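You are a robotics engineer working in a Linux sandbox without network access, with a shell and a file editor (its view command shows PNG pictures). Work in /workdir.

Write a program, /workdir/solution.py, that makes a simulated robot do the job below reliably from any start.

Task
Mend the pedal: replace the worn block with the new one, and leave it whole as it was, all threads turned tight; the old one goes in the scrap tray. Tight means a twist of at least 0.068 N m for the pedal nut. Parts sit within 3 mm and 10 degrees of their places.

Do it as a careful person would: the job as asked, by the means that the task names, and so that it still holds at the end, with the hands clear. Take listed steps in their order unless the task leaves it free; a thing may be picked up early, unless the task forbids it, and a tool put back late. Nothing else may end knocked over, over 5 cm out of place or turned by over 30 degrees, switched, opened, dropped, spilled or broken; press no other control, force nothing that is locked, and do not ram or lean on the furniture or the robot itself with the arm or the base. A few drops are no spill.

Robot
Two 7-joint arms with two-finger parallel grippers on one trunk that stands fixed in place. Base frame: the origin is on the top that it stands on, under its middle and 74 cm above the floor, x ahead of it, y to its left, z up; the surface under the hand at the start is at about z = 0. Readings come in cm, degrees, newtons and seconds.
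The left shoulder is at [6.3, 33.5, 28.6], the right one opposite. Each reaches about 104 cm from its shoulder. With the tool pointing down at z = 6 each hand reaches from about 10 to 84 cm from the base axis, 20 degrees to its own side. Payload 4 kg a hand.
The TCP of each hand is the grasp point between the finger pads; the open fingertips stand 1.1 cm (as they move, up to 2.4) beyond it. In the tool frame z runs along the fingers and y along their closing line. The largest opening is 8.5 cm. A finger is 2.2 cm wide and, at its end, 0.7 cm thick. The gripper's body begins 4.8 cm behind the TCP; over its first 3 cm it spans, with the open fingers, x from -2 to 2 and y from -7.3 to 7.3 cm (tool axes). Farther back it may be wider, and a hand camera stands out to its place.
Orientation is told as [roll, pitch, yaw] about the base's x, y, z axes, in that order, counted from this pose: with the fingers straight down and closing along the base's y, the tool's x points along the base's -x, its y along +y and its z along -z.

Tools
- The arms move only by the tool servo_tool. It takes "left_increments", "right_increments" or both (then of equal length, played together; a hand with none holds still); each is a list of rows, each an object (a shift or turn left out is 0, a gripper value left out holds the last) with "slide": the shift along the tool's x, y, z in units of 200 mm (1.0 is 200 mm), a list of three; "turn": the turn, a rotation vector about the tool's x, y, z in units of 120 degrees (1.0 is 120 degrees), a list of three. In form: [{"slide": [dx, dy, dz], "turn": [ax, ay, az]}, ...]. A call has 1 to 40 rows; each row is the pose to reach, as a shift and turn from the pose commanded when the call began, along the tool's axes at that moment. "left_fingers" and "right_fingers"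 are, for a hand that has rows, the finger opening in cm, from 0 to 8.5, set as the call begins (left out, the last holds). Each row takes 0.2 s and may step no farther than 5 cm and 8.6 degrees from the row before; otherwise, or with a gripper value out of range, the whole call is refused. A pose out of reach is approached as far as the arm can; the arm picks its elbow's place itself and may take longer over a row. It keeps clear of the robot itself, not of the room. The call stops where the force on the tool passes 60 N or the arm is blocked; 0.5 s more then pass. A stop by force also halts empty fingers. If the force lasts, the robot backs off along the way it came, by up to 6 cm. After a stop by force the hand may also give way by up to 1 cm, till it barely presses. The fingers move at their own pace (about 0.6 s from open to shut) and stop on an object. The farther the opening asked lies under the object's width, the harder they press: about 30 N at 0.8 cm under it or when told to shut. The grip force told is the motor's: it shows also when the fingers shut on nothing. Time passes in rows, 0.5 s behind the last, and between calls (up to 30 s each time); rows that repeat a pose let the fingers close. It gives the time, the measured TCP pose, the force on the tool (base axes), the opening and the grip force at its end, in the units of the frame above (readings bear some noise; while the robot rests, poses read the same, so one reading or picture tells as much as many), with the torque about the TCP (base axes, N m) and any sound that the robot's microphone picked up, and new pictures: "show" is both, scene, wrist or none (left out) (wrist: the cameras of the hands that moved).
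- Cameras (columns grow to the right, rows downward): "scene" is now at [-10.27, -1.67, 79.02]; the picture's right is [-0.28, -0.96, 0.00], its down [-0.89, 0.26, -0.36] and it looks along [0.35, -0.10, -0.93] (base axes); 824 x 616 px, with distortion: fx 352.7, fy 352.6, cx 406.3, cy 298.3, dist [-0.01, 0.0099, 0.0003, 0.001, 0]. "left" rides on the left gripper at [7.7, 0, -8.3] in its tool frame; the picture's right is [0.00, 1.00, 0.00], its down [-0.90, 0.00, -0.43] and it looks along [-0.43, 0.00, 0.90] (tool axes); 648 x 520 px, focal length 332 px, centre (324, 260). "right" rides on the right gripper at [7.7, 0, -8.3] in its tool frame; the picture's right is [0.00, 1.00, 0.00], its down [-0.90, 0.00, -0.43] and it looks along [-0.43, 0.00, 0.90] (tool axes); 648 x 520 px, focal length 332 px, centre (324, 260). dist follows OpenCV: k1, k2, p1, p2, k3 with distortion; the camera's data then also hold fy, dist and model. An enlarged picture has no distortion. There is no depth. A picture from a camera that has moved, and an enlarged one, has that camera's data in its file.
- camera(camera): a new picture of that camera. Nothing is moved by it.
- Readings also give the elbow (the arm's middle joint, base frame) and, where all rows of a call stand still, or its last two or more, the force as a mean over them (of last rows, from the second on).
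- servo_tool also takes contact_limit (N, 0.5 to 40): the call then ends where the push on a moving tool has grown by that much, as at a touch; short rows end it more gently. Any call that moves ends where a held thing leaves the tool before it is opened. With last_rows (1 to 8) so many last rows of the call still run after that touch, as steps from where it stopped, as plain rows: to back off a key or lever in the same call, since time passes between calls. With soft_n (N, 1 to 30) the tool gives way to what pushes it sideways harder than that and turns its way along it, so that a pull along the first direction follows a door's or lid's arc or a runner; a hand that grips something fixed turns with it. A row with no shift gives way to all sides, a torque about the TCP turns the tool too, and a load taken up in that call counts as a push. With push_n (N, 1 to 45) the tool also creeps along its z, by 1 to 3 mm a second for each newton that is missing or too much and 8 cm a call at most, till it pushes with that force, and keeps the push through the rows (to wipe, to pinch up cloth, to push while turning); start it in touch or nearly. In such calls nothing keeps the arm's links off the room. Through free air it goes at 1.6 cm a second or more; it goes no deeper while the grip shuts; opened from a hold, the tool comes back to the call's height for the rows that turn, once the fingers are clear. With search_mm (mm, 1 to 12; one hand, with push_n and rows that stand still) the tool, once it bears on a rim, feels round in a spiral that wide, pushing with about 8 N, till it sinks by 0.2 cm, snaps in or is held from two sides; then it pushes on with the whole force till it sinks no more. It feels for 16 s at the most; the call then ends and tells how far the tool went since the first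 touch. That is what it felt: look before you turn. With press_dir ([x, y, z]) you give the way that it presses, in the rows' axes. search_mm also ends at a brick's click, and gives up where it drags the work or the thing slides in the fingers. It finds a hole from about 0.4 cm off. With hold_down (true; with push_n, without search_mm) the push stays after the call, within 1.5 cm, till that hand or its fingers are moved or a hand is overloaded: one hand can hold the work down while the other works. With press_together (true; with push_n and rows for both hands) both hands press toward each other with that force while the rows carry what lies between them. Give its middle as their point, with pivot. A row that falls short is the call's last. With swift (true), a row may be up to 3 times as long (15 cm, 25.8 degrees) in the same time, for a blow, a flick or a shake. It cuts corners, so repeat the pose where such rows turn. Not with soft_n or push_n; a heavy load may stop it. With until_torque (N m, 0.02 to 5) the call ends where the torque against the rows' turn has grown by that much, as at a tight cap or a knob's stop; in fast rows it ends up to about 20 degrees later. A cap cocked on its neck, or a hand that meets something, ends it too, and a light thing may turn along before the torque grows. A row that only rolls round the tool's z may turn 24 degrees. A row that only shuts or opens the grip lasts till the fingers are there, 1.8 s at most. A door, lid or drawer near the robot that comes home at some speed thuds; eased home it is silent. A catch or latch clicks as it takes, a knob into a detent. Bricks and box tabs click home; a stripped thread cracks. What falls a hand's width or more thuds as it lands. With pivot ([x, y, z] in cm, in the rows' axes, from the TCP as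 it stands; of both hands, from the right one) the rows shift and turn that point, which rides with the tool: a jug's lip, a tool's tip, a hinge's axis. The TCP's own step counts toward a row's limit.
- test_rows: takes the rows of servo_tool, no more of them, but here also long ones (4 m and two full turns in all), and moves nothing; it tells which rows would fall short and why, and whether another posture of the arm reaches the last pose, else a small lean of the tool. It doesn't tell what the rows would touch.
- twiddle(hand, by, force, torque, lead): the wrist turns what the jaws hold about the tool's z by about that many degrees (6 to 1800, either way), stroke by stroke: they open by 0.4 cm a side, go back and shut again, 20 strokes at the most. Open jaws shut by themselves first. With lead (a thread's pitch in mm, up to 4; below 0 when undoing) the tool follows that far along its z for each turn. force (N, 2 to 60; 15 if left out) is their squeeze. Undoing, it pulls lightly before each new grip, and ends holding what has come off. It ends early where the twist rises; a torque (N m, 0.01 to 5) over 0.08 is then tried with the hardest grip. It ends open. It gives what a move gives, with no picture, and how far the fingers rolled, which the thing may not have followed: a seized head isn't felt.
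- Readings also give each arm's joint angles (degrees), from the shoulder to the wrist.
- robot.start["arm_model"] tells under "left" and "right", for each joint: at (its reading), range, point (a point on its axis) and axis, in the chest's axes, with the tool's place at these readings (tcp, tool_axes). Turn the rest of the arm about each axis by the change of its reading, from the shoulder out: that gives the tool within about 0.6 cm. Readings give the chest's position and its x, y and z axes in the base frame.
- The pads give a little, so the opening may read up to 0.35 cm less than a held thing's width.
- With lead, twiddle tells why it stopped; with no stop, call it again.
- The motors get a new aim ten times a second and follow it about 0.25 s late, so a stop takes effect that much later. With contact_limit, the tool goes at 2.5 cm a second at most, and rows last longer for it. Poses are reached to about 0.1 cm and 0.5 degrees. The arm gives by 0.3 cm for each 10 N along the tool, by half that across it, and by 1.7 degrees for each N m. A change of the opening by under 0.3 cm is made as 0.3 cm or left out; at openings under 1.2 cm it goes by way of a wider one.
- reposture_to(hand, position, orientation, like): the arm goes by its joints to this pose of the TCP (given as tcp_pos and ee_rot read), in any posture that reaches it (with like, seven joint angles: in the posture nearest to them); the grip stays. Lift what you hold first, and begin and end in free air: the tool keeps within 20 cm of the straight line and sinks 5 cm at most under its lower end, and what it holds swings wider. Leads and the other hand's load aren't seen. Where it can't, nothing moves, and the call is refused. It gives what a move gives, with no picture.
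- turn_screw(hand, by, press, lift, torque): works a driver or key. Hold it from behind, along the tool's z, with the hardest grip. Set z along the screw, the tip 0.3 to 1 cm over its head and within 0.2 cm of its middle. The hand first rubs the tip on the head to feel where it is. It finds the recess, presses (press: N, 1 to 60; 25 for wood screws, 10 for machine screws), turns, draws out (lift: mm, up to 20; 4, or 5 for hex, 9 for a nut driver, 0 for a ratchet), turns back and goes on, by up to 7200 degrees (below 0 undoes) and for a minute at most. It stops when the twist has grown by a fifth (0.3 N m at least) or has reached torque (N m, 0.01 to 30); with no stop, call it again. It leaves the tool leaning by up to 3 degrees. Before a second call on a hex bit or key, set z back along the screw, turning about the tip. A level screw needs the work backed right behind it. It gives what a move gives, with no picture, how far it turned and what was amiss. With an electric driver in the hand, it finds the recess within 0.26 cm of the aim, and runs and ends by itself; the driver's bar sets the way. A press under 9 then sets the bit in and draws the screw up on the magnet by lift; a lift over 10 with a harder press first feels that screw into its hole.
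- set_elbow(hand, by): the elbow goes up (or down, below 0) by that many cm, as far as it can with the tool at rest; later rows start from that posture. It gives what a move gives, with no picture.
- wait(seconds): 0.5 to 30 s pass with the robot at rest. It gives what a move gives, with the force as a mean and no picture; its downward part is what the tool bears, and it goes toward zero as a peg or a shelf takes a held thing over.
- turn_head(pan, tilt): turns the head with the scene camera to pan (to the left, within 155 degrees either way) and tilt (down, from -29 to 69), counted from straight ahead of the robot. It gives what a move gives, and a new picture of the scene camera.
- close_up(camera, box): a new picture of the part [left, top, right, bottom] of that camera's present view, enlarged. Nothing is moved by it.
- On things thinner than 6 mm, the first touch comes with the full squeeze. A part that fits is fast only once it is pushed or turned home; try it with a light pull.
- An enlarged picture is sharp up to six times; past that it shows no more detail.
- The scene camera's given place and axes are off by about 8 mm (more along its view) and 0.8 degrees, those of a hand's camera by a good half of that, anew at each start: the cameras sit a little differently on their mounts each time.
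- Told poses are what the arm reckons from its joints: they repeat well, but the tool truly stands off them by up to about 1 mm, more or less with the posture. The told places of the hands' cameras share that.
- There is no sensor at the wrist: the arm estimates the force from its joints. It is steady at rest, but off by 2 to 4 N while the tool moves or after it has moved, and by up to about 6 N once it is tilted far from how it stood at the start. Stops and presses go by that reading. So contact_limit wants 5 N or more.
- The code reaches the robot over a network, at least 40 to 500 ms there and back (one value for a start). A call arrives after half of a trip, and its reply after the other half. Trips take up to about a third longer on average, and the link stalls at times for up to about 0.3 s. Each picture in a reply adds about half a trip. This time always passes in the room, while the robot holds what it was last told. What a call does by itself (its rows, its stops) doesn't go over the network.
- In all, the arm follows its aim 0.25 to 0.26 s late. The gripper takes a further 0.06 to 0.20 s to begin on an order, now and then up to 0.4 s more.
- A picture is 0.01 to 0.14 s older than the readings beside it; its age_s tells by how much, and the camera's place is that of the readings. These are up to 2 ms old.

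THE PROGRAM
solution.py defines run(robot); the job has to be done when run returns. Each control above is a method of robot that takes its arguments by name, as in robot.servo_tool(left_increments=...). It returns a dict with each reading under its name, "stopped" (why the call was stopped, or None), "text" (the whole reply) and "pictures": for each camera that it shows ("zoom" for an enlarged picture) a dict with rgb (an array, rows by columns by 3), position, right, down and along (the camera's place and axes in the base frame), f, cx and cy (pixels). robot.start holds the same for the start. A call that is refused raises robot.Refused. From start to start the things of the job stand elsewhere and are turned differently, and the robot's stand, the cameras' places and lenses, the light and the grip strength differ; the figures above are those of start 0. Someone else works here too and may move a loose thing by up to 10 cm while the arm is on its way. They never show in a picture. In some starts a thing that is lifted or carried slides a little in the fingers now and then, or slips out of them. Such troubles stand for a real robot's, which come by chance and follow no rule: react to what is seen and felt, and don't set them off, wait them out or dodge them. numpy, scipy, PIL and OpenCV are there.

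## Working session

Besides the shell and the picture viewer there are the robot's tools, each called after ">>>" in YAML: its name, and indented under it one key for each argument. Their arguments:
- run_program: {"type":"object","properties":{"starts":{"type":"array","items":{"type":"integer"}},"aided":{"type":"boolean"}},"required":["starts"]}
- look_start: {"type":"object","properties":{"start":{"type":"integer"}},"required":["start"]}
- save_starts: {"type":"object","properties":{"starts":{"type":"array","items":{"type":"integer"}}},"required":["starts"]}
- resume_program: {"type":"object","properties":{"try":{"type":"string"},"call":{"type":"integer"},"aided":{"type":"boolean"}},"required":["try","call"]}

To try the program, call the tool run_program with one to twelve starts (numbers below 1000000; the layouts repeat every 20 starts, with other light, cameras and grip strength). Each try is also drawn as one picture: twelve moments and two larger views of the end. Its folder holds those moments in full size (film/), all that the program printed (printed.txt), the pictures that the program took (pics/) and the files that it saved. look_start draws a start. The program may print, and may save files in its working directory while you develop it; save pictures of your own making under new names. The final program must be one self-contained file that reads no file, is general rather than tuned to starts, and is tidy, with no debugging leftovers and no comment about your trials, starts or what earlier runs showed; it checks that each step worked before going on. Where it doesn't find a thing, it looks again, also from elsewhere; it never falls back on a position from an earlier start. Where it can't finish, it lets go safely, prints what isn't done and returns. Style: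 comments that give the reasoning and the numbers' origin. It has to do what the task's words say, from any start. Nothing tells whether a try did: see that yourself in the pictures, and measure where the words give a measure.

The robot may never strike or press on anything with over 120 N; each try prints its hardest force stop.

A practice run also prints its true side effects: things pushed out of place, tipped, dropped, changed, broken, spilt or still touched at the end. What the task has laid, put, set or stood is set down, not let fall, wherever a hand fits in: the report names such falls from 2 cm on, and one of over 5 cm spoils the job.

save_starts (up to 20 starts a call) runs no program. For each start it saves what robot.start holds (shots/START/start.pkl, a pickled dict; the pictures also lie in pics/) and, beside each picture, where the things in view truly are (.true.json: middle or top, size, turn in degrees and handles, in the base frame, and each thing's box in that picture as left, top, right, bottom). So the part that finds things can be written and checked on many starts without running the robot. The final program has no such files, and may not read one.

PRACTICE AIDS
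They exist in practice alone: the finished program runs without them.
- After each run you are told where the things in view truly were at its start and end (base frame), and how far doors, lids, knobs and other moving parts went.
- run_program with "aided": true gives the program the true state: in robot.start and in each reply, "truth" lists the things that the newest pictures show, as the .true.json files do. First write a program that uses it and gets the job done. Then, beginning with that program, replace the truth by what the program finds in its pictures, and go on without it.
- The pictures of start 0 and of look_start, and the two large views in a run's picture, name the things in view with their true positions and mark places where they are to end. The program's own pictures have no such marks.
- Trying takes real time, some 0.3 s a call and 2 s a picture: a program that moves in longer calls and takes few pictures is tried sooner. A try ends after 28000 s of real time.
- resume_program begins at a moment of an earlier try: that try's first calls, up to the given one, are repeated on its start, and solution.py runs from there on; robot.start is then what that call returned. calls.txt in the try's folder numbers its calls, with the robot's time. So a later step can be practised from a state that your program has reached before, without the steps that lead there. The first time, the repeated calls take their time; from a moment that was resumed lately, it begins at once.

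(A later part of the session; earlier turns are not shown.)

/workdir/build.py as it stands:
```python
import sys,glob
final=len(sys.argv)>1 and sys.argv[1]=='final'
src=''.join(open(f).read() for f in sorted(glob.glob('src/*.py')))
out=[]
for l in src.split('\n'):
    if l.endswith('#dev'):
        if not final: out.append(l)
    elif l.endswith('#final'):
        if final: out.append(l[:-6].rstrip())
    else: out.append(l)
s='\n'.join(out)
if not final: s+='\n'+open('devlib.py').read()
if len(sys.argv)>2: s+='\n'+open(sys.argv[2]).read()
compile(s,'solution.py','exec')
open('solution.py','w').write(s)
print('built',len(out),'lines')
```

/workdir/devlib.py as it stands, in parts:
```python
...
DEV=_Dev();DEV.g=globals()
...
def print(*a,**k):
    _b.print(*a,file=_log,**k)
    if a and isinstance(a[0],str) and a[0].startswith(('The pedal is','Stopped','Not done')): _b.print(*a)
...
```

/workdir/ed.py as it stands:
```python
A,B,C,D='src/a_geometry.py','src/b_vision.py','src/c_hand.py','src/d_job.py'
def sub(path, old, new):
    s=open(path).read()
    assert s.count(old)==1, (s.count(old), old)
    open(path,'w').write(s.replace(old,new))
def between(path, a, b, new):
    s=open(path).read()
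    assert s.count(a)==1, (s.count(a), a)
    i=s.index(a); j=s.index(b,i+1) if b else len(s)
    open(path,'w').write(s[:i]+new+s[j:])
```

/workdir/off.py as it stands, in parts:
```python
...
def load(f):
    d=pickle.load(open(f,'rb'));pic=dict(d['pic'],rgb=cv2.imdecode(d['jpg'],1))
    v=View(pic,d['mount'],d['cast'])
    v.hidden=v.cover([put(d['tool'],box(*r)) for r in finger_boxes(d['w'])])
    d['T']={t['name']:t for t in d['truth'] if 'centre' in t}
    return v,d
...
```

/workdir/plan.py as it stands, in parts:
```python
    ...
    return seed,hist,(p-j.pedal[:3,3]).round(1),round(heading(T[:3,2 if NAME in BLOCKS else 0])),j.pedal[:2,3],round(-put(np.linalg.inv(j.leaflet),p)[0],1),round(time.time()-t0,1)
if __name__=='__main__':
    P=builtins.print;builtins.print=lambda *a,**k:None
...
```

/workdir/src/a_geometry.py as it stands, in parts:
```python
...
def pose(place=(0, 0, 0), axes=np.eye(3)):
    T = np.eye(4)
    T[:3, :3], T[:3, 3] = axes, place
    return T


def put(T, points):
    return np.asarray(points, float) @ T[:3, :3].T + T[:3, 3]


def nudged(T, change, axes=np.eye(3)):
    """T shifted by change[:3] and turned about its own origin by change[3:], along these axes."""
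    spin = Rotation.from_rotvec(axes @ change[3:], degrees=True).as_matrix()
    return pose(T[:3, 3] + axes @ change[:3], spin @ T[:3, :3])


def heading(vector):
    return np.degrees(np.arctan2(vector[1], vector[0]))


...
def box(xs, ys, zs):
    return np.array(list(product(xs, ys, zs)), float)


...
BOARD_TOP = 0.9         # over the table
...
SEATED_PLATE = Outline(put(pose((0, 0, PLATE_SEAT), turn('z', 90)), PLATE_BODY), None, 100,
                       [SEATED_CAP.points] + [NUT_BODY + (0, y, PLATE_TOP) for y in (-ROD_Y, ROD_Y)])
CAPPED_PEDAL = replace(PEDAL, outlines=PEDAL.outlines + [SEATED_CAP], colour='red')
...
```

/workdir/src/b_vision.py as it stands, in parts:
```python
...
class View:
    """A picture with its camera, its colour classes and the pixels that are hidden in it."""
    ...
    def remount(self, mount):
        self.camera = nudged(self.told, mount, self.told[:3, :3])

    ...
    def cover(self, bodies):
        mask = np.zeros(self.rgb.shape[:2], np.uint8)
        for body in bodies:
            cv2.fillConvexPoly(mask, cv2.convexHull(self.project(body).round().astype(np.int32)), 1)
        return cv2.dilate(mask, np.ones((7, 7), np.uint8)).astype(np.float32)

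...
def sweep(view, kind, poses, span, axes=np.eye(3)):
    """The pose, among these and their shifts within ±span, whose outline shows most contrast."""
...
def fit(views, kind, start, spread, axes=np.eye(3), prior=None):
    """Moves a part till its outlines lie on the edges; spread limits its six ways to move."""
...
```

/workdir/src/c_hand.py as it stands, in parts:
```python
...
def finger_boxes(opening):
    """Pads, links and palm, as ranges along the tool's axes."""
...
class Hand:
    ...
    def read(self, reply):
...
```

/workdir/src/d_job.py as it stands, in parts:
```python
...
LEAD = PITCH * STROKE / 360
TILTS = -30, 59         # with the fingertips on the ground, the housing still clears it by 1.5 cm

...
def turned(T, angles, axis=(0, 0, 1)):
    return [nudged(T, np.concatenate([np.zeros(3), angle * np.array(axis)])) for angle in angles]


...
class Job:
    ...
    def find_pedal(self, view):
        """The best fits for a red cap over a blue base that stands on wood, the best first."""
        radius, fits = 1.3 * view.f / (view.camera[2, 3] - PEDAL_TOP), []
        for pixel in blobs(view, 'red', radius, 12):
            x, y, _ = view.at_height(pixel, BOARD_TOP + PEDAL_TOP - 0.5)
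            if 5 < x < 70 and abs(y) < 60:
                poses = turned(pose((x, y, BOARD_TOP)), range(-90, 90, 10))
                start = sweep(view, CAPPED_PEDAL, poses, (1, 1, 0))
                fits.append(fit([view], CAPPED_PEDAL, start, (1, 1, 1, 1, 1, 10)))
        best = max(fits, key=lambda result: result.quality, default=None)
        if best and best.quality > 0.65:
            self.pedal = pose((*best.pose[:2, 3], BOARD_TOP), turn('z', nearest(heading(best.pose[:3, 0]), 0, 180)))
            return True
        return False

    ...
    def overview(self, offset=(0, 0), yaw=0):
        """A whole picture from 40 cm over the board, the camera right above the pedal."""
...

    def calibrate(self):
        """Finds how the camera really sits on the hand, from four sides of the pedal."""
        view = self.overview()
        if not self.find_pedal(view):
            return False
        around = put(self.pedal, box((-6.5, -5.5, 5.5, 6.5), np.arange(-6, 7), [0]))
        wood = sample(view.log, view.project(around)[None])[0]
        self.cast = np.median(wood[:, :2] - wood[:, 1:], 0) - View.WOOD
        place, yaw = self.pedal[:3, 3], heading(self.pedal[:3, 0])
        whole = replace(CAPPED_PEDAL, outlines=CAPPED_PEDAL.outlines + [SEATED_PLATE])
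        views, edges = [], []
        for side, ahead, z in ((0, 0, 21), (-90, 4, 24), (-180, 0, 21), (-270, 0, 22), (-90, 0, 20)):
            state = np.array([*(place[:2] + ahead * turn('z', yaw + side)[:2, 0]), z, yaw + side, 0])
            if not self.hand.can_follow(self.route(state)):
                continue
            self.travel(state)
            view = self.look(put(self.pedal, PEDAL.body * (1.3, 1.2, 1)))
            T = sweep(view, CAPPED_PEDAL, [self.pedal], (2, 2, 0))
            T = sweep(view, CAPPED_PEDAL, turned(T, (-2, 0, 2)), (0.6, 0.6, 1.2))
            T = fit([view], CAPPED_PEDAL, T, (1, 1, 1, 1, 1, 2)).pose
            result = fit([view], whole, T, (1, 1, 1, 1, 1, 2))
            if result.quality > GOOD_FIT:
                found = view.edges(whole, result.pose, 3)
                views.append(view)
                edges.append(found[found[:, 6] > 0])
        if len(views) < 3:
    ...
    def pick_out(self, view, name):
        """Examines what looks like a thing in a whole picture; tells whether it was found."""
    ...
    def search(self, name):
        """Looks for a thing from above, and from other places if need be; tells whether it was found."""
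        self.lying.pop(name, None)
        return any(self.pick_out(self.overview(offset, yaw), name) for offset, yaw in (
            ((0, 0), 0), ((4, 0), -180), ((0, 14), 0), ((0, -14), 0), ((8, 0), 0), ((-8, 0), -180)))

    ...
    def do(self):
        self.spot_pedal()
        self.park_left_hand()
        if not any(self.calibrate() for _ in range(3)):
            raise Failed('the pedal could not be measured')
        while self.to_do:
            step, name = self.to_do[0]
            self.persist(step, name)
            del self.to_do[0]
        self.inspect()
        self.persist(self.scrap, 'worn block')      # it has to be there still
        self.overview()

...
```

View /workdir/v/a.png

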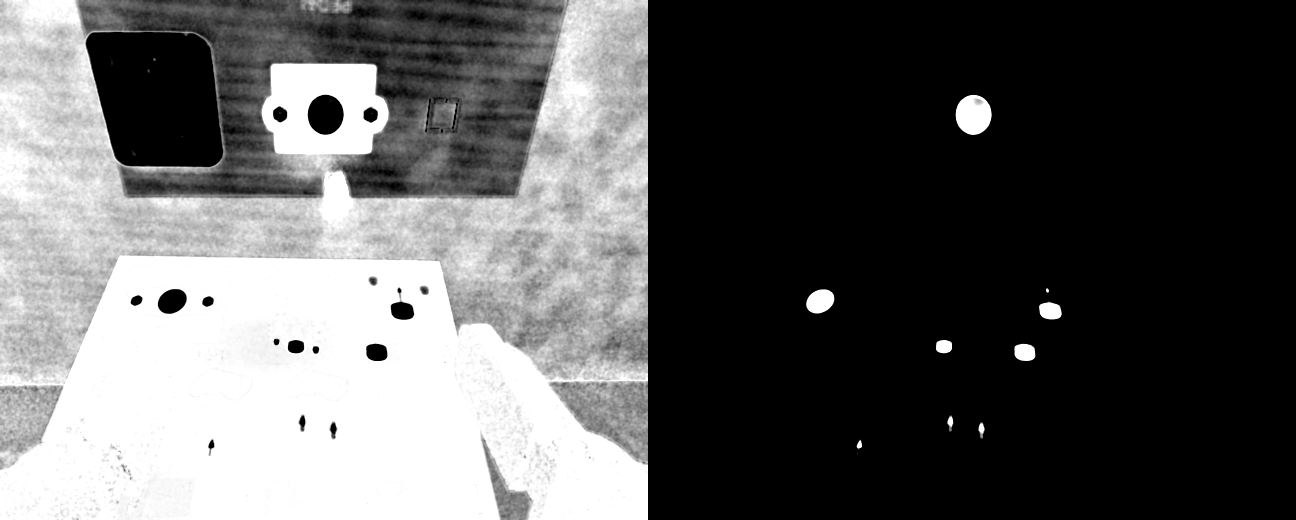

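```bash
cd /workdir && cp -r src src_v10 && python3 - <<'E'
from ed import *
sub(D,'''        """The best fits for a red cap over a blue base that stands on wood, the best first."""''','''        """Looks for a red cap over a blue base that stands on wood; tells whether there is one."""''')
sub(D,'''                poses = turned(pose((x, y, BOARD_TOP)), range(-90, 90, 10))
                start = sweep(view, CAPPED_PEDAL, poses, (1, 1, 0))
                fits.append(fit([view], CAPPED_PEDAL, start, (1, 1, 1, 1, 1, 10)))
''','''                # The camera's errors are not known yet, so only a full fit tells which yaw is right.
                for T in turned(pose((x, y, BOARD_TOP)), range(-90, 90, 15)):
                    start = sweep(view, CAPPED_PEDAL, [T], (1, 1, 0))
                    fits.append(fit([view], CAPPED_PEDAL, start, (1, 1, 1, 1, 1, 10)))
''')
sub(D,'''    def calibrate(self):
        """Finds how the camera really sits on the hand, from four sides of the pedal."""
        view = self.overview()
''','''    def calibrate(self, view):
        """Finds how the camera really sits on the hand, from this overview and four sides of the pedal."""
''')
sub(D,'''        if not any(self.calibrate() for _ in range(3)):''','''        if not any(self.calibrate(self.overview(offset, yaw)) for offset, yaw in LOOKOUTS):''')
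sub(D,'''        return any(self.pick_out(self.overview(offset, yaw), name) for offset, yaw in (
            ((0, 0), 0), ((4, 0), -180), ((0, 14), 0), ((0, -14), 0), ((8, 0), 0), ((-8, 0), -180)))''','''        return any(self.pick_out(self.overview(offset, yaw), name) for offset, yaw in LOOKOUTS)''')
sub(D,'''TILTS = -30, 59 ''','''# Where the camera looks down from: its offset from the pedal, and the hand's yaw.
LOOKOUTS = ((0, 0), 0), ((4, 0), -180), ((0, 14), 0), ((0, -14), 0), ((8, 0), 0), ((-8, 0), -180)
TILTS = -30, 59 ''')
E
sed -n 1,22p src/d_job.py; grep -n "LOOKOUTS" src/*.py; cat off.py | head -30
for f in runs/0[3-6]*_start*/log.txt; do grep -E '^   cal |paler' $f | tr '\n' ' ' | sed 's/.*misses/misses/' | cut -c1-80; echo " $f"; done 2>/dev/null | grep misses | sort | awk '{print}' | tail -70 | cut -c1-130
```

```text
# ---------------------------------------------------------------------------------------- the job

BY_ENDS = ' by its ends'
KINDS = {'cap': CAP, 'first nut': NUT, 'second nut': NUT, 'end plate': PLATE,
         'worn block': WORN, 'new block': BLOCK, 'tray': TRAY,
         'worn block' + BY_ENDS: laid_across(WORN), 'new block' + BY_ENDS: laid_across(BLOCK)}
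BLOCKS = 'worn block', 'new block'
SMALL = CAP, NUT        # the jaws can take these any way round
GOOD_FIT = 0.55         # true fits have most of their rim on edges, false ones under half
NUT_OPENING = 1.7       # clears the nut's corners (1.15), while the fingers clear the axle
PRISED = 1.09           # the opening once the jaws have slid 11 degrees off a nut's flats
TWISTS = 0.1, 0.085     # N m; 0.068 are asked for, and a weak grip may slip at the first
STROKE = 180            # a multiple of 60, so that the next grip meets flats again
LEAD = PITCH * STROKE / 360
# Where the camera looks down from: its offset from the pedal, and the hand's yaw.
LOOKOUTS = ((0, 0), 0), ((4, 0), -180), ((0, 14), 0), ((0, -14), 0), ((8, 0), 0), ((-8, 0), -180)
TILTS = -30, 59         # with the fingertips on the ground, the housing still clears it by 1.5 cm


def outline_of(points):
    """Points every 0.5 cm round a body's footprint."""
src/d_job.py:17:LOOKOUTS = ((0, 0), 0), ((4, 0), -180), ((0, 14), 0), ((0, -14), 0), ((8, 0), 0), ((-8, 0), -180)
src/d_job.py:467:        return any(self.pick_out(self.overview(offset, yaw), name) for offset, yaw in LOOKOUTS)
src/d_job.py:1150:        if not any(self.calibrate(self.overview(offset, yaw)) for offset, yaw in LOOKOUTS):
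import pickle,sys,glob,json,time
exec(''.join(open(f).read() for f in ('src/a_geometry.py','src/b_vision.py','src/c_hand.py','src/d_job.py','devlib.py')).replace("DEV.reply(reply)","pass").split('import builtins as _b')[0])
DEV.save=False;DEV.quiet=True
np.set_printoptions(precision=2,suppress=True,linewidth=200)
def load(f):
    d=pickle.load(open(f,'rb'));pic=dict(d['pic'],rgb=cv2.imdecode(d['jpg'],1))
    v=View(pic,d['mount'],d['cast'])
    v.hidden=v.cover([put(d['tool'],box(*r)) for r in finger_boxes(d['w'])])
    d['T']={t['name']:t for t in d['truth'] if 'centre' in t}
    return v,d
def show(v,kind,T,f='v/o.png'): cv2.imwrite(f,DEV.overlay(v,kind,T)[...,::-1])
misses [0.38 0.91] cast [ 0.02 -0.01]    paler -1.4641671 
misses [0.38 0.91] cast [-0.02 -0.01]    paler -1.3082371 
misses [0.38 0.98] cast [-0.08 -0.11]    paler -1.4739826 
misses [0.38 0.99] cast [ 0.01 -0.02]    paler -1.5249522 
misses [0.39 0.82] cast [-0.06 -0.07]    paler -1.3887112 
misses [0.39 0.83] cast [-0.06 -0.07]    paler -1.3693607 
misses [0.39 0.87] cast [-0.02 -0.01]    paler -1.3173633 
misses [0.39 0.92] cast [-0.02  0.02]    paler -1.4310875 
misses [0.39 0.92] cast [0.04 0.03]    paler -1.3650134 
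misses [0.39 0.94] cast [ 0.03 -0.01]    paler -1.3881111 
misses [0.39 0.95] cast [ 0.   -0.02]    paler -1.3647785 
misses [0.39 0.96] cast [ 0.02 -0.02]    paler -1.2399597 
misses [0.39 1.  ] cast [-0.06 -0.07]    paler -1.4536445 
misses [0.4  0.84] cast [0.04 0.  ]    paler -1.4080763 
misses [0.4  0.85] cast [ 0.06 -0.02]    paler -1.3773618 
misses [0.4  0.86] cast [ 0.03 -0.02]    paler -1.4249358 
misses [0.4  0.89] cast [-0.03 -0.05]    paler -1.3683252 
misses [0.4  0.92] cast [-0.02 -0.04]    paler -1.4963617 
misses [0.4  0.93] cast [ 0.02 -0.01]    paler -1.3716207 
misses [0.4  0.97] cast [-0.03 -0.05]    paler -1.3627636 
misses [0.4  1.09] cast [ 0.01 -0.02]    paler -1.5273099 
misses [0.4 0.9] cast [-0.06 -0.07]    paler -1.3289125 
misses [0.4 1. ] cast [ 0.01 -0.02]    paler -1.5207198 
misses [0.41 0.85] cast [-0.03 -0.06]    paler -1.5378966 
misses [0.41 0.89] cast [ 0.02 -0.02]    paler -1.3312175 
misses [0.41 0.9 ] cast [-0.01  0.01]    paler -1.3669033 
misses [0.41 0.92] cast [ 0.02 -0.01]    paler -1.3945916 
misses [0.41 0.92] cast [0.02 0.  ]    paler -1.3367546 
misses [0.41 0.94] cast [-0.06 -0.02]    paler -1.460886 
misses [0.41 0.94] cast [-0.06 -0.02]    paler -1.4761829 
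misses [0.41 0.96] cast [-0.01  0.01]    paler -1.3378134 
misses [0.41 0.96] cast [-0.06 -0.07]    paler -1.495054 
misses [0.41 1.  ] cast [ 0.02 -0.01]    paler -1.4120333 
misses [0.41 1.04] cast [ 0.06 -0.01]    paler -1.6156411 
misses [0.42 0.87] cast [-0.01  0.01]    paler -1.3474042 
misses [0.42 0.88] cast [-0.03 -0.06]    paler -1.4161212 
misses [0.42 0.9 ] cast [-0.03 -0.01]    paler -1.301579 
misses [0.42 0.92] cast [0.02 0.01]    paler -1.4360199 
misses [0.42 0.93] cast [ 0.02 -0.01]    paler -1.4107456 
misses [0.42 1.03] cast [-0.06 -0.04]    paler -1.4896634 
misses [0.43 0.86] cast [-0.06 -0.02]    paler -1.4857521 
misses [0.43 0.89] cast [-0.02  0.01]    paler -1.2849588 
misses [0.43 0.92] cast [-0.02 -0.04]    paler -1.2820697 
misses [0.43 0.93] cast [ 0.03 -0.03]    paler -1.3909516 
misses [0.43 1.01] cast [-0.03 -0.05]    paler -1.3869472 
misses [0.43 1.03] cast [-0.03 -0.05]    paler -1.4077806 
misses [0.43 1.03] cast [-0.06 -0.07]    paler -1.3825364 
misses [0.43 1.05] cast [ 0.02 -0.03]    paler -1.247426 
misses [0.43 1.06] cast [-0.02 -0.  ]    paler -1.3013749 
misses [0.44 0.9 ] cast [ 0.03 -0.02]    paler -1.4604406 
misses [0.44 1.  ] cast [ 0.02 -0.01]    paler -1.4322803 
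misses [0.45 0.95] cast [-0.06 -0.02]    paler -1.473737 
misses [0.45 0.96] cast [ 0.01 -0.01]    paler -1.2635736 
misses [0.45 1.  ] cast [-0.01 -0.02]    paler -1.5123858 
misses [0.47 1.09] cast [-0.01 -0.  ]    paler -1.5049491 
misses [0.47 1.26] cast [-0.04 -0.05]    paler -1.4380357 
misses [0.48 1.17] cast [-0.01 -0.11]    paler -1.4528537 
misses [0.48 1.23] cast [-0.01 -0.1 ]    paler -1.4555609 
misses [0.49 1.16] cast [-0.01  0.01]    paler -1.3495123 
misses [0.5  0.97] cast [ 0.05 -0.01]    paler -1.4894397 
misses [0.5  1.01] cast [ 0.03 -0.02]    paler -1.4396989 
misses [0.52 1.21] cast [-0.04  0.01]    paler -1.41957 
misses [0.53 1.2 ] cast [-0.01 -0.1 ]    paler -1.4676883 
misses [0.54 1.14] cast [-0.01 -0.  ]    paler -1.4803255 
misses [0.55 1.25] cast [-0.01 -0.  ]    paler -1.518682 
misses [0.57 1.2 ] cast [-0.01 -0.  ]    paler -1.4790919 
misses [0.62 1.25] cast [-0.01 -0.01]    paler -1.4802873 
misses [0.62 1.36] cast [-0.01 -0.  ]    paler -1.4890559 
misses [0.62 1.42] cast [-0.01 -0.  ]    paler -1.4933388 
misses [0.68 1.54] cast [-0.01 -0.01]    paler -1.4801507 
```

```bash
cd /workdir && python3 build.py dev && cat > etest.py <<'E'
# early steps under extra camera errors, offline
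exec(open('off.py').read())
from multiprocessing import Pool
import builtins,re
def dirs():
    seen={}
    for d in sorted(glob.glob('runs/0[3-6]*_start*')):
        ks=sorted(glob.glob(d+'/k0*.pkl'))
        if len(ks)>12 and 'cal [' in open(d+'/log.txt').read(): seen[d.split('start')[1]]=ks[:12]
    return list(seen.values())
def one(ks):
    rng=np.random.default_rng(abs(hash(ks[0]))%1000);out=[]
    ds=[pickle.load(open(k,'rb')) for k in ks]
    good=[d for d in ds if d['mount'].any()][-1]
    n=sum(not d['mount'].any() for d in ds)
    for trial in range(int(sys.argv[1])):
        err=rng.normal(size=6)*np.array([.3,.3,.45,.35,.35,.35])*float(sys.argv[2])
        def view(d,cast):
            v=View(dict(d['pic'],rgb=cv2.imdecode(d['jpg'],1)),good['mount'],cast)
            v.told=nudged(v.camera,err,v.camera[:3,:3]);v.remount(np.zeros(6))
            v.hidden=v.cover([put(d['tool'],box(*r)) for r in finger_boxes(d['w'])]);return v
        j=Job.__new__(Job);qs=[];DEV.fit=lambda views,kind,r:qs.append(r.quality)
        t=time.process_time();ok=j.find_pedal(view(ds[0],np.zeros(2)));t=time.process_time()-t
        if not ok: out.append((ks[0],'NO',err,max(qs)));continue
        off=np.linalg.norm((j.pedal-good['pedal'])[:2,3]);dy=heading(j.pedal[:3,0])-heading(good['pedal'][:3,0]);q0=max(qs)
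        whole=replace(CAPPED_PEDAL,outlines=CAPPED_PEDAL.outlines+[SEATED_PLATE]);q=[]
        for d in ds[1:n]:
            v=view(d,good['cast'])
            T=sweep(v,CAPPED_PEDAL,[j.pedal],(2,2,0))
            T=sweep(v,CAPPED_PEDAL,turned(T,(-2,0,2)),(.6,.6,1.2))
            T=fit([v],CAPPED_PEDAL,T,(1,1,1,1,1,2)).pose
            q.append(round(fit([v],whole,T,(1,1,1,1,1,2)).quality,2))
        out.append((ks[0],'ok',err,q0,off,dy,q,t))
    return out,good['mount']
if __name__=='__main__':
    ds=dirs();P=builtins.print
    with Pool(2) as p: res=p.map(one,ds)
    P(len(ds),'mount std',np.std([m for _,m in res],0),'max',np.abs([m for _,m in res]).max(0))
    rs=[r for o,_ in res for r in o]
    oks=[r for r in rs if r[1]=='ok']
    P(len(rs),len(oks),'q0',np.percentile([r[3] for r in oks],[0,1,5,50]),'t',np.max([r[7] for r in oks]))
    for r in rs:
        if r[1]!='ok' or r[3]<.72 or abs(r[5])>3 or min(r[6])<.6: P(r[0][5:18],r[1],np.round(r[2],1),*[np.round(x,2) for x in r[3:]])
E
time python3 etest.py 3 1.3 | tail -40
```

```text
built 1819 lines
54 mount std [0.27 0.26 0.55 0.25 0.25 0.36] max [0.94 0.79 1.87 0.56 0.55 0.86]
162 162 q0 [0.87 0.87 0.91 0.99] t 2.081862510999999
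real	4m15.520s
user	8m5.406s
sys	0m4.689s
```

```bash
cd /workdir && time python3 etest.py 3 2.3 | tail -30 | cut -c1-170
```

```text
54 mount std [0.27 0.26 0.55 0.25 0.25 0.36] max [0.94 0.79 1.87 0.56 0.55 0.86]
162 162 q0 [0.87 0.87 0.91 0.99] t 1.885748506000013
053_start0/k0 ok [-0.2 -1.5 -0.2  0.7  0.1 -0.2] 0.91 1.95 0.21 [0.86 0.98 0.16 0.99 0.99] 0.54
054_start12/k ok [ 1.4  0.7 -0.6 -0.7  0.2  0.7] 0.99 1.95 -0.44 [0.93 1.   0.41 0.98 0.96] 0.52
057_start15/k ok [ 1.6  0.3 -0.2  0.4  1.3  1.1] 1.0 2.74 -0.59 [0.88 0.06 0.23 0.06 0.09] 0.41
047_start112/ ok [ 1.5 -0.3 -1.3  0.9  0.1  1.4] 1.0 2.38 -1.45 [0.88 0.12 0.07 1.   0.94] 0.55
059_start113/ ok [-0.2 -1.5 -0.8  0.7 -0.6 -1.4] 0.99 2.32 1.12 [0.91 1.   0.12 1.   1.  ] 0.66
059_start113/ ok [0.2 0.3 2.5 0.6 1.1 1.2] 0.99 1.6 -0.64 [0.91 1.   0.9  1.   0.23] 0.53
060_start141/ ok [ 1.2 -0.3 -0.3  1.4  0.4 -0.9] 1.0 1.74 1.08 [0.9  0.14 0.11 1.   0.95] 1.26
060_start144/ ok [ 1.8 -0.2  1.1 -0.   0.9 -0.2] 1.0 2.31 0.6 [0.93 1.   0.18 0.32 0.96] 0.68
060_start147/ ok [ 0.9 -2.   0.8  0.7 -0.1  1.4] 1.0 2.35 -1.5 [0.9  0.13 0.09 0.99 0.99] 1.16
060_start149/ ok [-0.7  1.1  2.  -0.  -0.8 -0.5] 0.97 2.35 0.13 [0.91 0.11 0.95 0.38 0.28] 1.55
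061_start159/ ok [ 1.2 -0.7  2.3  0.5  0.9 -0.9] 0.99 1.57 1.48 [0.9  1.   0.2  0.94 0.96] 1.4
061_start162/ ok [ 0.8 -0.9 -0.6 -1.   1.8  0.6] 0.95 2.12 0.4 [0.88 0.97 0.18 0.93 0.96] 1.12
061_start163/ ok [ 0.9 -0.9  0.2  1.2  1.4  0.2] 1.0 2.3 -0.22 [0.91 0.11 0.08 0.96 0.97] 0.99
real	3m20.489s
user	6m3.195s
sys	0m3.929s
```

```bash
cd /workdir && python3 - <<'E'
from ed import *
sub(D,"T = sweep(view, CAPPED_PEDAL, [self.pedal], (2, 2, 0))","T = sweep(view, CAPPED_PEDAL, [self.pedal], (4, 4, 0))")
E
sed -i 's/\[j.pedal\],(2,2,0)/[j.pedal],(4,4,0)/' etest.py; time python3 etest.py 3 2.3 | tail -30 | cut -c1-170
```

```text
54 mount std [0.27 0.26 0.55 0.25 0.25 0.36] max [0.94 0.79 1.87 0.56 0.55 0.86]
162 162 q0 [0.87 0.88 0.91 0.99] t 1.9332013390000071
057_start15/k ok [ 1.6 -0.4  2.3  0.5  0.9  0.5] 1.0 2.37 -0.16 [0.88 1.   0.87 1.   0.25] 0.84
059_start7/k0 ok [-0.2  0.3 -2.6 -0.5  0.1  0. ] 0.97 0.52 -0.2 [0.89 0.99 0.32 0.96 0.96] 1.35
060_start145/ ok [ 0.4  0.9 -1.9  0.7  0.3 -1.2] 1.0 0.53 1.35 [0.9  0.99 0.93 1.   0.42] 1.34
real	5m2.667s
user	9m27.401s
sys	0m4.541s
```

```bash
cd /workdir && grep -nE 'in hand|SLIDSEEN|lowered|searched|seated|grasp new|set down new' runs/061_start159/log.txt | sed -n '/grasp new/,/lowered end/p' | cut -c1-330 | head -40
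```

```text
126:   grasp new block [  30.    16.7    8.9 -134.7    0. ] 0.0 0 merit 3.4
139:      in hand [ 0.03 -0.    7.94] rot [-0.2 -0.1  0. ] -> [-0.   -0.01  7.99] rot [ 0.1 -0.1 -0. ] q 0.74 truth new block foot~[-0.05 -0.03  7.95] t0 (hand tilt 0)
142:   SLIDSEEN new block [-0.09  0.    8.2 ] rot [ 0.   0.9 -0. ] q 0.94 after 0.74 new block foot~[-0.05 -0.03  7.95] t0 (hand tilt 0)
146:      in hand [-0.09  0.    8.2 ] rot [ 0.   0.9 -0. ] -> [-0.07  0.01  8.19] rot [-0.   0.9 -0.1] q 0.93 truth new block foot~[ 0.07 -0.01  7.95] t1 (hand tilt -0)
148:[ 469.3] lowered new block: over home 4.04: p [28.64  4.94 17.86] yaw -89.8 tilt -1.2 w 2.28 F [ 0.2 -1.4 -1.1] el [21.23, -20.01, 65.59]  rubber block [28.6, 11.4, 9.4] y-90 t0 | new block [28.6, 4.8, 13.7] y-90 t1 | worn block [28.1, -8.3, 5.1] y-90 t0 | pedal body [28.6, 8.1, 7.5] y-90 t0
149:[ 470.3] searched new block: over home 3.68: p [28.63  4.95 17.5 ] yaw -89.8 tilt -1.3 w 2.28 F [-0.2 -3.3  4. ] el [21.31, -19.81, 65.52]  rubber block [28.6, 11.4, 9.4] y-90 t0 | new block [28.6, 4.8, 13.3] y-90 t1 | worn block [28.1, -8.3, 5.1] y-90 t0 | pedal body [28.6, 8.1, 7.5] y-90 t0
150:[ 474.1] searched new block: over home 3.19: p [28.64  4.97 17.01] yaw -89.8 tilt -1.2 w 2.28 F [-0.4 -4.4  5.4] el [21.48, -19.62, 65.39]  rubber block [28.6, 11.4, 9.4] y-90 t0 | new block [28.6, 4.9, 12.8] y-90 t1 | worn block [28.1, -8.3, 5.1] y-90 t0 | pedal body [28.6, 8.1, 7.5] y-90 t0
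151:[ 477.6] seated new block: over home 2.42: p [28.62  4.95 16.24] yaw -89.8 tilt -1.1 w 2.28 F [-0.3 -3.7  1.1] el [21.79, -19.4, 65.09]  rubber block [28.6, 11.4, 9.4] y-90 t0 | new block [28.6, 4.9, 12.1] y-90 t1 | worn block [28.1, -8.3, 5.1] y-90 t0 | pedal body [28.6, 8.1, 7.5] y-90 t0
154:      in hand [-0.07  0.01  8.19] rot [-0.   0.9 -0.1] -> [-0.09 -0.07  8.18] rot [ 0.   1.  -0.1] q 0.95 truth new block foot~[-0.02 -0.05  8.03] t1 (hand tilt -1)
155:[ 494.7] set down new block: p [22.32  3.93  8.9 ] yaw -179.9 tilt -1.5 w 2.28 F [ 0.7 -0.3  0.8] el [17.78, -14.69, 64.59]  
161:   grasp new block [  22.2    4.     9.  -180.1    0. ] 0.0 0 merit 3.5
174:      in hand [0.02 0.   7.98] rot [-0.1  0.   0. ] -> [-0.07  0.01  8.04] rot [-0.   0.  -0.1] q 0.74 truth new block foot~[-0.12  0.05  8.04] t0 (hand tilt -0)
177:   SLIDSEEN new block [-0.14 -0.03  8.22] rot [ 0.1  0.9 -0.1] q 0.96 after 0.74 new block foot~[-0.12  0.05  8.04] t0 (hand tilt -0)
181:      in hand [-0.14 -0.03  8.22] rot [ 0.1  0.9 -0.1] -> [-0.14 -0.02  8.22] rot [ 0.   1.  -0.1] q 0.95 truth new block foot~[-0.1  -0.02  8.06] t0 (hand tilt -0)
187:[ 539.9] lowered new block: over home 3.79: p [28.63  5.09 17.65] yaw -90.3 tilt -1.3 w 2.28 F [-1.8 -1.5  0.3] el [21.2, -19.7, 65.5]  rubber block [28.6, 11.5, 9.4] y-90 t0 | new block [28.6, 4.9, 13.4] y-90 t1 | worn block [28.1, -8.3, 5.1] y-90 t0 | pedal body [28.6, 8.2, 7.5] y-90 t0
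188:[ 540.8] searched new block: over home 3.56: p [28.67  5.1  17.42] yaw -90.3 tilt -1.3 w 2.28 F [-1.8 -5.   3.5] el [21.29, -19.6, 65.4]  rubber block [28.6, 11.5, 9.4] y-90 t0 | new block [28.6, 4.9, 13.2] y-90 t1 | worn block [28.1, -8.3, 5.1] y-90 t0 | pedal body [28.6, 8.2, 7.5] y-90 t0
189:[ 545.2] searched new block: over home 2.87: p [28.66  5.1  16.73] yaw -90.3 tilt -1.2 w 2.28 F [-1.4 -4.7  6.2] el [21.5, -19.4, 65.23]  rubber block [28.6, 11.5, 9.4] y-90 t0 | new block [28.7, 5.0, 12.5] y-90 t1 | worn block [28.1, -8.3, 5.1] y-90 t0 | pedal body [28.6, 8.2, 7.5] y-90 t0
190:[ 548.5] seated new block: over home 2.15: p [28.71  5.09 16.01] yaw -90.3 tilt -0.9 w 2.28 F [-2.7 -0.1  0.2] el [21.9, -19.2, 64.98]  rubber block [28.6, 11.5, 9.4] y-90 t0 | new block [28.6, 4.9, 11.8] y-90 t1 | worn block [28.1, -8.3, 5.1] y-90 t0 | pedal body [28.6, 8.2, 7.5] y-90 t0
193:      in hand [-0.14 -0.02  8.22] rot [ 0.   1.  -0.1] -> [-0.21  0.01  8.25] rot [ 0.2  0.9 -0.1] q 0.91 truth new block foot~[ 0.01 -0.03  8.08] t1 (hand tilt -1)
194:[ 565.9] set down new block: p [35.74  4.01  8.95] yaw -0.1 tilt -0.8 w 2.28 F [ 0.2  1.  -0.8] el [31.9, -20.49, 59.28]  
200:   grasp new block [35.9  4.   9.  -0.2  0. ] 0.0 0 merit 3.4
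213:      in hand [0.09 0.   8.04] rot [0.4 0.4 0.1] -> [ 0.02 -0.04  8.1 ] rot [ 0.7  0.3 -0. ] q 0.78 truth new block foot~[0.05 0.01 8.08] t1 (hand tilt -0)
217:      in hand [ 0.02 -0.04  8.1 ] rot [ 0.7  0.3 -0. ] -> [ 0.06 -0.02  8.14] rot [ 0.6  0.5 -0.1] q 0.88 truth new block foot~[ 0.08 -0.04  8.07] t1 (hand tilt -0)
218:[ 608.0] lowered new block: over home 2.24: p [28.73  4.96 16.01] yaw -89.8 tilt -0.6 w 2.28 F [ 0.1 -2.2 -0.2] el [21.79, -19.4, 65.1]  rubber block [28.6, 11.5, 9.4] y-90 t0 | new block [28.6, 5.0, 11.7] y-90 t1 | worn block [28.1, -8.3, 5.1] y-90 t0 | pedal body [28.6, 8.2, 7.5] y-90 t0
219:[ 609.0] searched new block: over home 1.72: p [28.71  4.96 15.49] yaw -89.8 tilt -0.7 w 2.36 F [-0.3 -1.8  2.3] el [22.11, -19.21, 64.89]  rubber block [28.6, 11.5, 9.4] y-90 t0 | new block [28.6, 5.0, 11.2] y-90 t1 | worn block [28.1, -8.3, 5.1] y-90 t0 | pedal body [28.6, 8.2, 7.5] y-90 t0
221:[ 615.7] seated new block: over home -0.06: p [28.7   4.96 13.71] yaw -89.8 tilt -0.6 w 2.40 F [-1.2  1.5  0.1] el [22.61, -18.4, 64.4]  rubber block [28.6, 11.5, 9.4] y-90 t0 | new block [28.6, 5.0, 9.4] y-90 t1 | worn block [28.1, -8.3, 5.1] y-90 t0 | pedal body [28.6, 8.2, 7.5] y-90 t0
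230:      in hand [-0.12  0.    2.36] rot [-0.  -0.2  0. ] -> [-0.12  0.01  2.38] rot [ 0.  -0.   0.1] q 0.87 truth end plate foot~[-0.08 -0.02  2.38] t0 (hand tilt 0)
234:      in hand [-0.12  0.01  2.38] rot [ 0.  -0.   0.1] -> [-0.05  0.07  2.34] rot [ 0. -0.  0.] q 0.95 truth end plate foot~[-0.09  0.07  2.4 ] t0 (hand tilt -0)
235:[ 648.3] lowered end plate: over home 0.02: p [28.62  8.37 15.59] yaw -90.1 tilt -0.1 w 3.40 F [-1.6  0.5  0.9] el [22.39, -17.09, 63.89]  end plate [28.6, 8.2, 13.4] y-90 t0 | pedal body [28.6, 8.2, 7.5] y-90 t0
```

```bash
cd /workdir && cat > bstat.py <<'E'
import glob,re,sys
for f in sorted(sum([glob.glob('runs/%s_start*/log.txt'%r) for r in sys.argv[1].split(',')],[])):
    last='';sl=''
    for l in open(f):
        if 'grasp new block' in l: sl=''
        m=re.search(r'in hand .* -> (\[.*?\]) rot (\[.*?\]) q (\S+) truth new block foot~(\[.*?\]) (t\d+)',l)
        if m: last='%s %s q%s true %s %s'%m.groups()
        if 'SLIDSEEN new' in l: sl+='S'
        m=re.search(r'lowered new block: over home (\S+): p (\[.*?\]) yaw (\S+) tilt (\S+) w (\S+) F (\[.*?\]).*new block (\[.*?\])',l)
        if m: print(f[5:17],sl,re.sub(' +',' ',last),'| over',m[1],'tilt',m[4],'F',re.sub(' +',' ',m[6]))
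E
python3 bstat.py 060,061
```

```text
060_start140  [-0.12 -0.07 8.12] [ 0.4 -0.1 -0. ] q0.96 true [-0.09 -0.04 7.98] t0 | over 2.14 tilt 0.1 F [-2.8 -1.3 -0.8]
060_start141 S [ 0.56 -0.05 8.38] [ 0.2 8.3 -0.1] q0.96 true [0.07 0.07 8.36] t7 | over 8.21 tilt -8.6 F [-0.2 -0.7 1.4]
060_start142 S [ 0.11 -0.08 8.03] [ 0.5 0.3 -0.1] q0.94 true [ 0.15 -0.04 7.93] t1 | over -0.08 tilt -0.5 F [-3.6 -1. 3. ]
060_start143  [-0.1 0.01 8.22] [ 0.1 -0.1 -0.2] q1.00 true [-0.03 -0.05 8.21] t0 | over 8.35 tilt 0.5 F [-1. -2.1 -1.8]
060_start144  [-0.17 -0.08 8.19] [ 0.2 -0.1 -0.2] q0.95 true [-0.06 -0.07 8.12] t0 | over 7.64 tilt 0.1 F [-0.2 -0.4 1.4]
060_start145 S [ 0.03 -0.07 8.12] [ 0.9 0. -0.1] q0.99 true [ 0.11 -0.03 8.06] t1 | over -0.09 tilt -0.4 F [-1.1 -1.3 -0.5]
060_start146  [ 0.03 -0.02 8.07] [-0. 0.1 0.3] q0.98 true [ 0.04 -0.03 7.99] t0 | over -0.08 tilt -0.4 F [-0.6 0.4 1.7]
060_start147  [-0. 0.03 8.12] [-0.2 0.3 0.5] q0.97 true [0.03 0.02 8.1 ] t0 | over 8.32 tilt -0.4 F [1.5 0.3 0.6]
060_start148 S [-0.08 -0.14 8.23] [1.3 0.9 0.2] q0.96 true [-0.01 -0.01 8.05] t1 | over 4.09 tilt -1.4 F [ 2.3 -1.5 -0.1]
060_start148  [-0.13 0.05 8.07] [-0.2 0. -0.1] q0.91 true [-0.08 -0.02 8.04] t0 | over -0.04 tilt 0.0 F [ 1.9 -2.4 0.9]
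060_start149  [-0.15 -0.03 8.23] [ 0.2 -0.4 0.3] q0.95 true [ 0.01 -0.04 8.18] t1 | over 0.42 tilt 0.5 F [-0.1 0.1 -1.1]
060_start150  [-0.04 -0.01 8.08] [0.2 0.3 0. ] q0.97 true [-0.03 0.01 8.03] t0 | over -0.08 tilt -0.3 F [1.3 0.3 1.2]
060_start151  [-0.01 0.01 8.1 ] [-0. 0.1 -0.1] q0.99 true [-0.05 0.02 8.15] t0 | over 1.51 tilt -0.3 F [ 0. 0.9 -1.4]
061_start152 S [ 0.81 -0.04 8.2 ] [-0.1 7.5 0.2] q0.92 true [ 0.38 -0. 8.26] t7 | over -0.04 tilt -7.4 F [-0.8 1. -0.6]
061_start153  [-0.18 -0.05 8.03] [ 0.3 -0.2 -0. ] q0.96 true [-0.06 0. 8. ] t1 | over 4.80 tilt 0.0 F [-3. 0.2 -1.6]
061_start154  [ 0.03 -0.11 8.09] [ 0.8 -0. -0.2] q0.96 true [ 0.07 -0.03 8.12] t1 | over 1.70 tilt 0.0 F [-2.4 -0.1 0.2]
061_start155  [ 0.02 -0.01 8. ] [-0.2 0.3 -0. ] q0.80 true [ 0.02 -0.03 7.92] t1 | over -0.10 tilt -0.5 F [0.5 2.3 1.4]
061_start156  [-0.16 0.06 8.09] [-0.4 -0.1 0. ] q0.96 true [-0.15 0.02 8.12] t0 | over 8.34 tilt 0.3 F [ 0.6 -0.8 2.4]
061_start157  [ 0.05 -0.01 8.03] [ 0.1 -0.1 -0.1] q0.79 true [ 0.06 -0.01 7.92] t1 | over 7.66 tilt 0.3 F [-0.3 0.4 -1.5]
061_start158  [-0.21 -0.03 8.14] [-0.1 -0.4 0.4] q0.96 true [-0.08 -0.03 8.02] t1 | over -0.13 tilt 0.3 F [-1.1 -3.2 2.8]
061_start159 S [-0.07 0.01 8.19] [-0. 0.9 -0.1] q0.93 true [ 0.07 -0.01 7.95] t1 | over 4.04 tilt -1.2 F [ 0.2 -1.4 -1.1]
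061_start159 S [-0.14 -0.02 8.22] [ 0. 1. -0.1] q0.95 true [-0.1 -0.02 8.06] t0 | over 3.79 tilt -1.3 F [-1.8 -1.5 0.3]
061_start159  [ 0.06 -0.02 8.14] [ 0.6 0.5 -0.1] q0.88 true [ 0.08 -0.04 8.07] t1 | over 2.24 tilt -0.6 F [ 0.1 -2.2 -0.2]
061_start161  [ 0.8 -0.01 8.13] [-0.1 8.1 -0.3] q0.98 true [0.33 0. 8.09] t8 | over 8.27 tilt -8.1 F [-1.9 1.1 1.4]
061_start162  [0.06 0.05 8.13] [-0.4 0.1 0. ] q0.96 true [0.08 0.04 8.09] t1 | over -0.09 tilt 0.1 F [ 2. -4.3 1. ]
061_start163  [-0.06 0.09 8.16] [-0.6 0.1 0. ] q0.95 true [-0.11 0.07 8.19] t1 | over -0.04 tilt 0.0 F [ 2. -1.3 1.7]
```

```bash
cd /workdir && cat > pstat.py <<'E'
import glob,re,sys
for f in sorted(sum([glob.glob('runs/%s_start*/log.txt'%r) for r in sys.argv[1].split(',')],[])):
    last='';sl=''
    for l in open(f):
        if 'grasp end plate' in l: sl=''
        m=re.search(r'in hand .* -> (\[.*?\]) rot (\[.*?\]) q (\S+) truth end plate foot~(\[.*?\]) (t\d+)',l)
        if m: last='%s %s q%s true %s %s'%m.groups()
        if 'SLIDSEEN end' in l: sl+='S'
        m=re.search(r'lowered end plate: over home (\S+): p (\[.*?\]) yaw (\S+) tilt (\S+) w (\S+) F (\[.*?\]).*?end plate (\[.*?\] y\S+ t\d+).*body (\[.*?\] y\S+)',l)
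        if m: print(f[5:17],sl,re.sub(' +',' ',last),'| over',m[1],'w',m[5],m[7],m[8])
        if 'DROPPED end' in l: print(f[5:17],'DROP',re.sub(' +',' ',last))
E
python3 pstat.py 060,061; grep -nE 'touched ground|closed on end|in hand|SLID|lowered|searched|seated|DROP|STOP' runs/061_start154/log.txt | sed -n '/seated new/,/DROPPED/p' | cut -c1-250
```

```text
060_start140  [-0.03 -0. 2.32] [ 0.1 -0.2 0. ] q0.96 true [-0.1 -0.03 2.26] t1 | over -0.00 w 3.41 [23.7, 8.0, 13.4] y-90 t0 [23.7, 8.0, 7.5] y-90
060_start141 DROP [ 0.01 -0.02 2.36] [ 0.1 -0. -0.3] q0.94 true [-0.05 0.06 2.42] t0
060_start141  [0.1 0.02 1.45] [-0.3 0.2 0.3] q0.93 true [0.06 0.04 1.51] t1 | over -0.06 w 3.34 [23.5, 13.2, 13.4] y-90 t0 [23.5, 13.2, 7.5] y-90
060_start142  [-0.1 -0.02 2.32] [ 0.1 -0.1 0.1] q0.96 true [-0.14 -0.05 2.39] t0 | over -0.00 w 3.41 [28.5, 3.0, 13.4] y-90 t0 [28.5, 3.0, 7.5] y-90
060_start143  [-0.12 0.07 2.27] [-0. 0.2 0. ] q0.97 true [-0.16 0.05 2.28] t0 | over -0.00 w 3.40 [23.6, 8.0, 13.4] y-90 t0 [23.6, 8.0, 7.5] y-90
060_start144 DROP [ 0.02 -0. 2.3 ] [ 0.6 -0.3 -0.7] q0.97 true [-0. 0.04 2.37] t1
060_start144  [0.03 0.05 1.41] [-0.2 0.4 0.3] q0.96 true [0.04 0.08 1.45] t1 | over 0.11 w 3.36 [23.2, 7.6, 13.4] y-87 t1 [23.2, 7.6, 7.5] y-86
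060_start145  [-0.05 -0. 2.32] [-0. -0.1 -1. ] q0.95 true [-0.03 0.02 2.29] t1 | over 0.73 w 3.40 [28.5, 7.9, 14.1] y-88 t7 [28.5, 7.9, 7.5] y-90
060_start146  [-0.03 -0.05 2.29] [-0. 0.2 0.3] q0.95 true [-0.06 -0.01 2.34] t0 | over 0.04 w 3.40 [18.5, -2.0, 13.4] y-91 t0 [18.5, -2.0, 7.5] y-90
060_start147  [-0.06 0. 2.32] [0.1 0.1 0.5] q0.92 true [-0.08 -0.04 2.38] t0 | over 0.13 w 3.38 [23.6, 18.0, 13.5] y-91 t0 [23.6, 18.0, 7.5] y-90
060_start148  [-0.08 -0. 2.33] [ 0. 0.2 -0. ] q0.94 true [-0.17 -0.01 2.33] t0 | over -0.02 w 3.41 [33.6, 3.2, 13.4] y-90 t0 [33.5, 3.2, 7.5] y-90
060_start149  [-0.04 0.02 2.28] [ 0. -0. -0.] q0.96 true [0.03 0.01 2.27] t0 | over 0.03 w 3.40 [28.5, 8.0, 13.4] y-90 t0 [28.5, 8.0, 7.5] y-90
060_start150  [-0.03 0.01 2.35] [-0. 0.1 0.1] q0.96 true [-0.03 -0.07 2.39] t0 | over -0.05 w 3.40 [23.6, 8.0, 13.4] y-90 t0 [23.6, 8.1, 7.5] y-90
060_start151  [-0.02 -0.03 2.3 ] [-0.1 -0.2 -0.2] q0.96 true [-0.02 -0.03 2.36] t1 | over 0.01 w 3.40 [23.6, 8.1, 13.4] y-89 t0 [23.6, 8.0, 7.5] y-90
061_start152  [ 0.01 -0.05 2.33] [-0. 0.1 -0.4] q0.97 true [ 0.03 -0.04 2.43] t0 | over 0.05 w 3.40 [28.6, 13.0, 13.4] y-89 t1 [28.5, 13.0, 7.5] y-90
061_start153  [-0.12 -0.03 2.29] [ 0.1 -0.2 -0.2] q0.93 true [-0.07 -0.02 2.44] t0 | over 0.01 w 3.41 [28.7, 7.9, 13.4] y-89 t0 [28.7, 7.9, 7.5] y-90
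061_start154  [-0.1 0.02 2.3 ] [ 0.6 -0.1 0. ] q0.96 true [-0.14 0.08 2.36] t1 | over 0.31 w 2.60 [23.6, 13.0, 13.4] y-90 t5 [23.5, 13.0, 7.5] y-90
061_start154 DROP [-0.1 0.02 2.3 ] [ 0.6 -0.1 0. ] q0.96 true [-0.14 0.08 2.36] t1
061_start154  [ 0.06 -0.06 1.46] [ 0.3 0.1 -0. ] q0.95 true [ 0.11 -0.04 1.51] t1 | over -0.03 w 3.36 [23.4, 12.9, 13.4] y-92 t0 [23.4, 12.8, 7.5] y-92
061_start155  [0.05 0.02 2.31] [ 0. 0.2 -0.2] q0.97 true [-0.03 0.01 2.34] t0 | over -0.00 w 3.40 [28.6, 3.1, 13.4] y-90 t0 [28.6, 3.1, 7.5] y-90
061_start156  [0.02 0.03 2.32] [ 0.1 -0.2 -0.1] q0.94 true [ 0.06 -0.01 2.41] t0 | over -0.01 w 3.41 [23.6, -2.0, 13.4] y-90 t0 [23.6, -2.0, 7.5] y-90
061_start157  [-0.02 0.02 2.3 ] [-0. -0. 0.] q0.96 true [-0.03 0.03 2.37] t0 | over 0.02 w 3.39 [28.5, 3.1, 13.4] y-90 t0 [28.5, 3.1, 7.5] y-90
061_start158  [-0.06 0.01 2.25] [-0.1 0. -0.2] q0.96 true [-0.05 0.02 2.22] t0 | over 0.03 w 3.40 [23.4, 13.0, 13.4] y-89 t0 [23.4, 13.0, 7.5] y-90
061_start159  [-0.05 0.07 2.34] [ 0. -0. 0.] q0.95 true [-0.09 0.07 2.4 ] t0 | over 0.02 w 3.40 [28.6, 8.2, 13.4] y-90 t0 [28.6, 8.2, 7.5] y-90
061_start161  [ 0.04 -0.03 2.29] [-0. 0. -0.1] q0.92 true [ 0.08 -0.02 2.35] t0 | over 0.01 w 3.40 [23.5, 13.1, 13.4] y-89 t0 [23.5, 13.0, 7.5] y-90
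061_start162  [-0.04 -0.03 2.28] [0.1 0. 0.1] q0.95 true [-0.03 -0.06 2.31] t0 | over 0.04 w 3.39 [28.6, 3.1, 13.4] y-90 t0 [28.6, 3.1, 7.5] y-90
061_start163  [-0.07 0.04 2.31] [-0. 0. -0.] q0.96 true [-0.15 0.03 2.33] t1 | over -0.01 w 3.40 [23.5, 8.1, 13.4] y-90 t0 [23.5, 8.0, 7.5] y-90
148:[ 527.6] seated new block: over home -0.06: p [23.54  9.71 13.7 ] yaw -90.0 tilt -0.1 w 2.32 F [-2.6 -0.7  2.4] el [20.09, -14.91, 63.8]  rubber block [23.5, 16.3, 9.4] y-90 t0 | new block [23.5, 9.8, 9.4] y90 t1 | worn block [23.0, -3.2, 5.1] y-
154:[ 548.3] touched ground, error 0.00: p [ 28.98 -15.87   2.11] yaw -119.5 tilt 0.0 w 5.01 F [-3.4  0.   3.2] el [25.49, -20.99, 63.9]  
155:[ 550.3] closed on end plate: p [ 28.98 -15.84   2.37] yaw -119.6 tilt 0.3 w 3.39 F [-3.4 -0.6  9.5] el [24.9, -20.81, 64.11]  
157:      in hand [-0.13  0.    2.32] rot [ 0.5 -0.3  0. ] -> [-0.12 -0.02  2.33] rot [ 0.5 -0.2  0. ] q 0.88 truth end plate foot~[-0.13  0.01  2.35] t1 (hand tilt 0)
161:      in hand [-0.12 -0.02  2.33] rot [ 0.5 -0.2  0. ] -> [-0.1   0.02  2.3 ] rot [ 0.6 -0.1  0. ] q 0.96 truth end plate foot~[-0.14  0.08  2.36] t1 (hand tilt 0)
162:   SLID end plate [-0.06 -0.02  2.21] t1 -> [-0.25  0.39  2.48] t6 at 564.5 (held 12.1 s)
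163:[ 565.9] lowered end plate: over home 0.31: p [23.23 13.24 15.88] yaw -89.8 tilt 0.2 w 2.60 F [-5.1  0.7  1.8] el [20.6, -13.71, 63.0]  end plate [23.6, 13.0, 13.4] y-90 t5 | pedal body [23.5, 13.0, 7.5] y-90 t0
164:   SLID end plate [-0.25  0.38  2.48] t5 -> [-0.04  0.05  2.59] t1 at 583.2 (held 30.8 s)
165:[ 583.2] searched end plate: over home 0.42: p [23.28 13.13 15.99] yaw -87.5 tilt 0.1 w 1.99 F [-2.1  1.   6.7] el [20.11, -13.71, 63.2]  end plate [23.4, 13.1, 13.4] y-90 t1 | pedal body [23.4, 13.0, 7.6] y-90 t1
166:   STOP stopped in row 2 (right hand): it sank and bears again, or is held from two sides; the commanded pose is now the measured one
167:[ 591.8] searched end plate: over home 0.36: p [23.5  13.08 15.93] yaw -87.3 tilt 1.2 w 1.99 F [-1.   0.2  7.2] el [20.71, -14.29, 63.3]  end plate [23.5, 13.1, 13.3] y-90 t0 | pedal body [23.5, 13.0, 7.5] y-90 t0
168:[ 595.0] seated end plate: over home 0.36: p [23.5  13.08 15.93] yaw -87.3 tilt 1.2 w 1.99 F [-2.4  0.7  2.3] el [20.69, -14.18, 63.22]  end plate [23.5, 13.1, 13.3] y-90 t0 | pedal body [23.5, 13.0, 7.5] y-90 t0
169:   SLID end plate [-0.04 -0.    2.63] t0 -> [-0.52 -0.13  4.65] t0 at 596.6 (held 44.2 s)
170:   STOP stopped in row 6 (right hand): the held thing left the tool; the commanded pose is now the measured one
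171:[ 596.6] DROPPED end plate: p [23.5  13.2  18.06] yaw -87.3 tilt 1.5 w 0.00 F [-3.   0.   1.4] el [20.3, -15.09, 63.9]  
```

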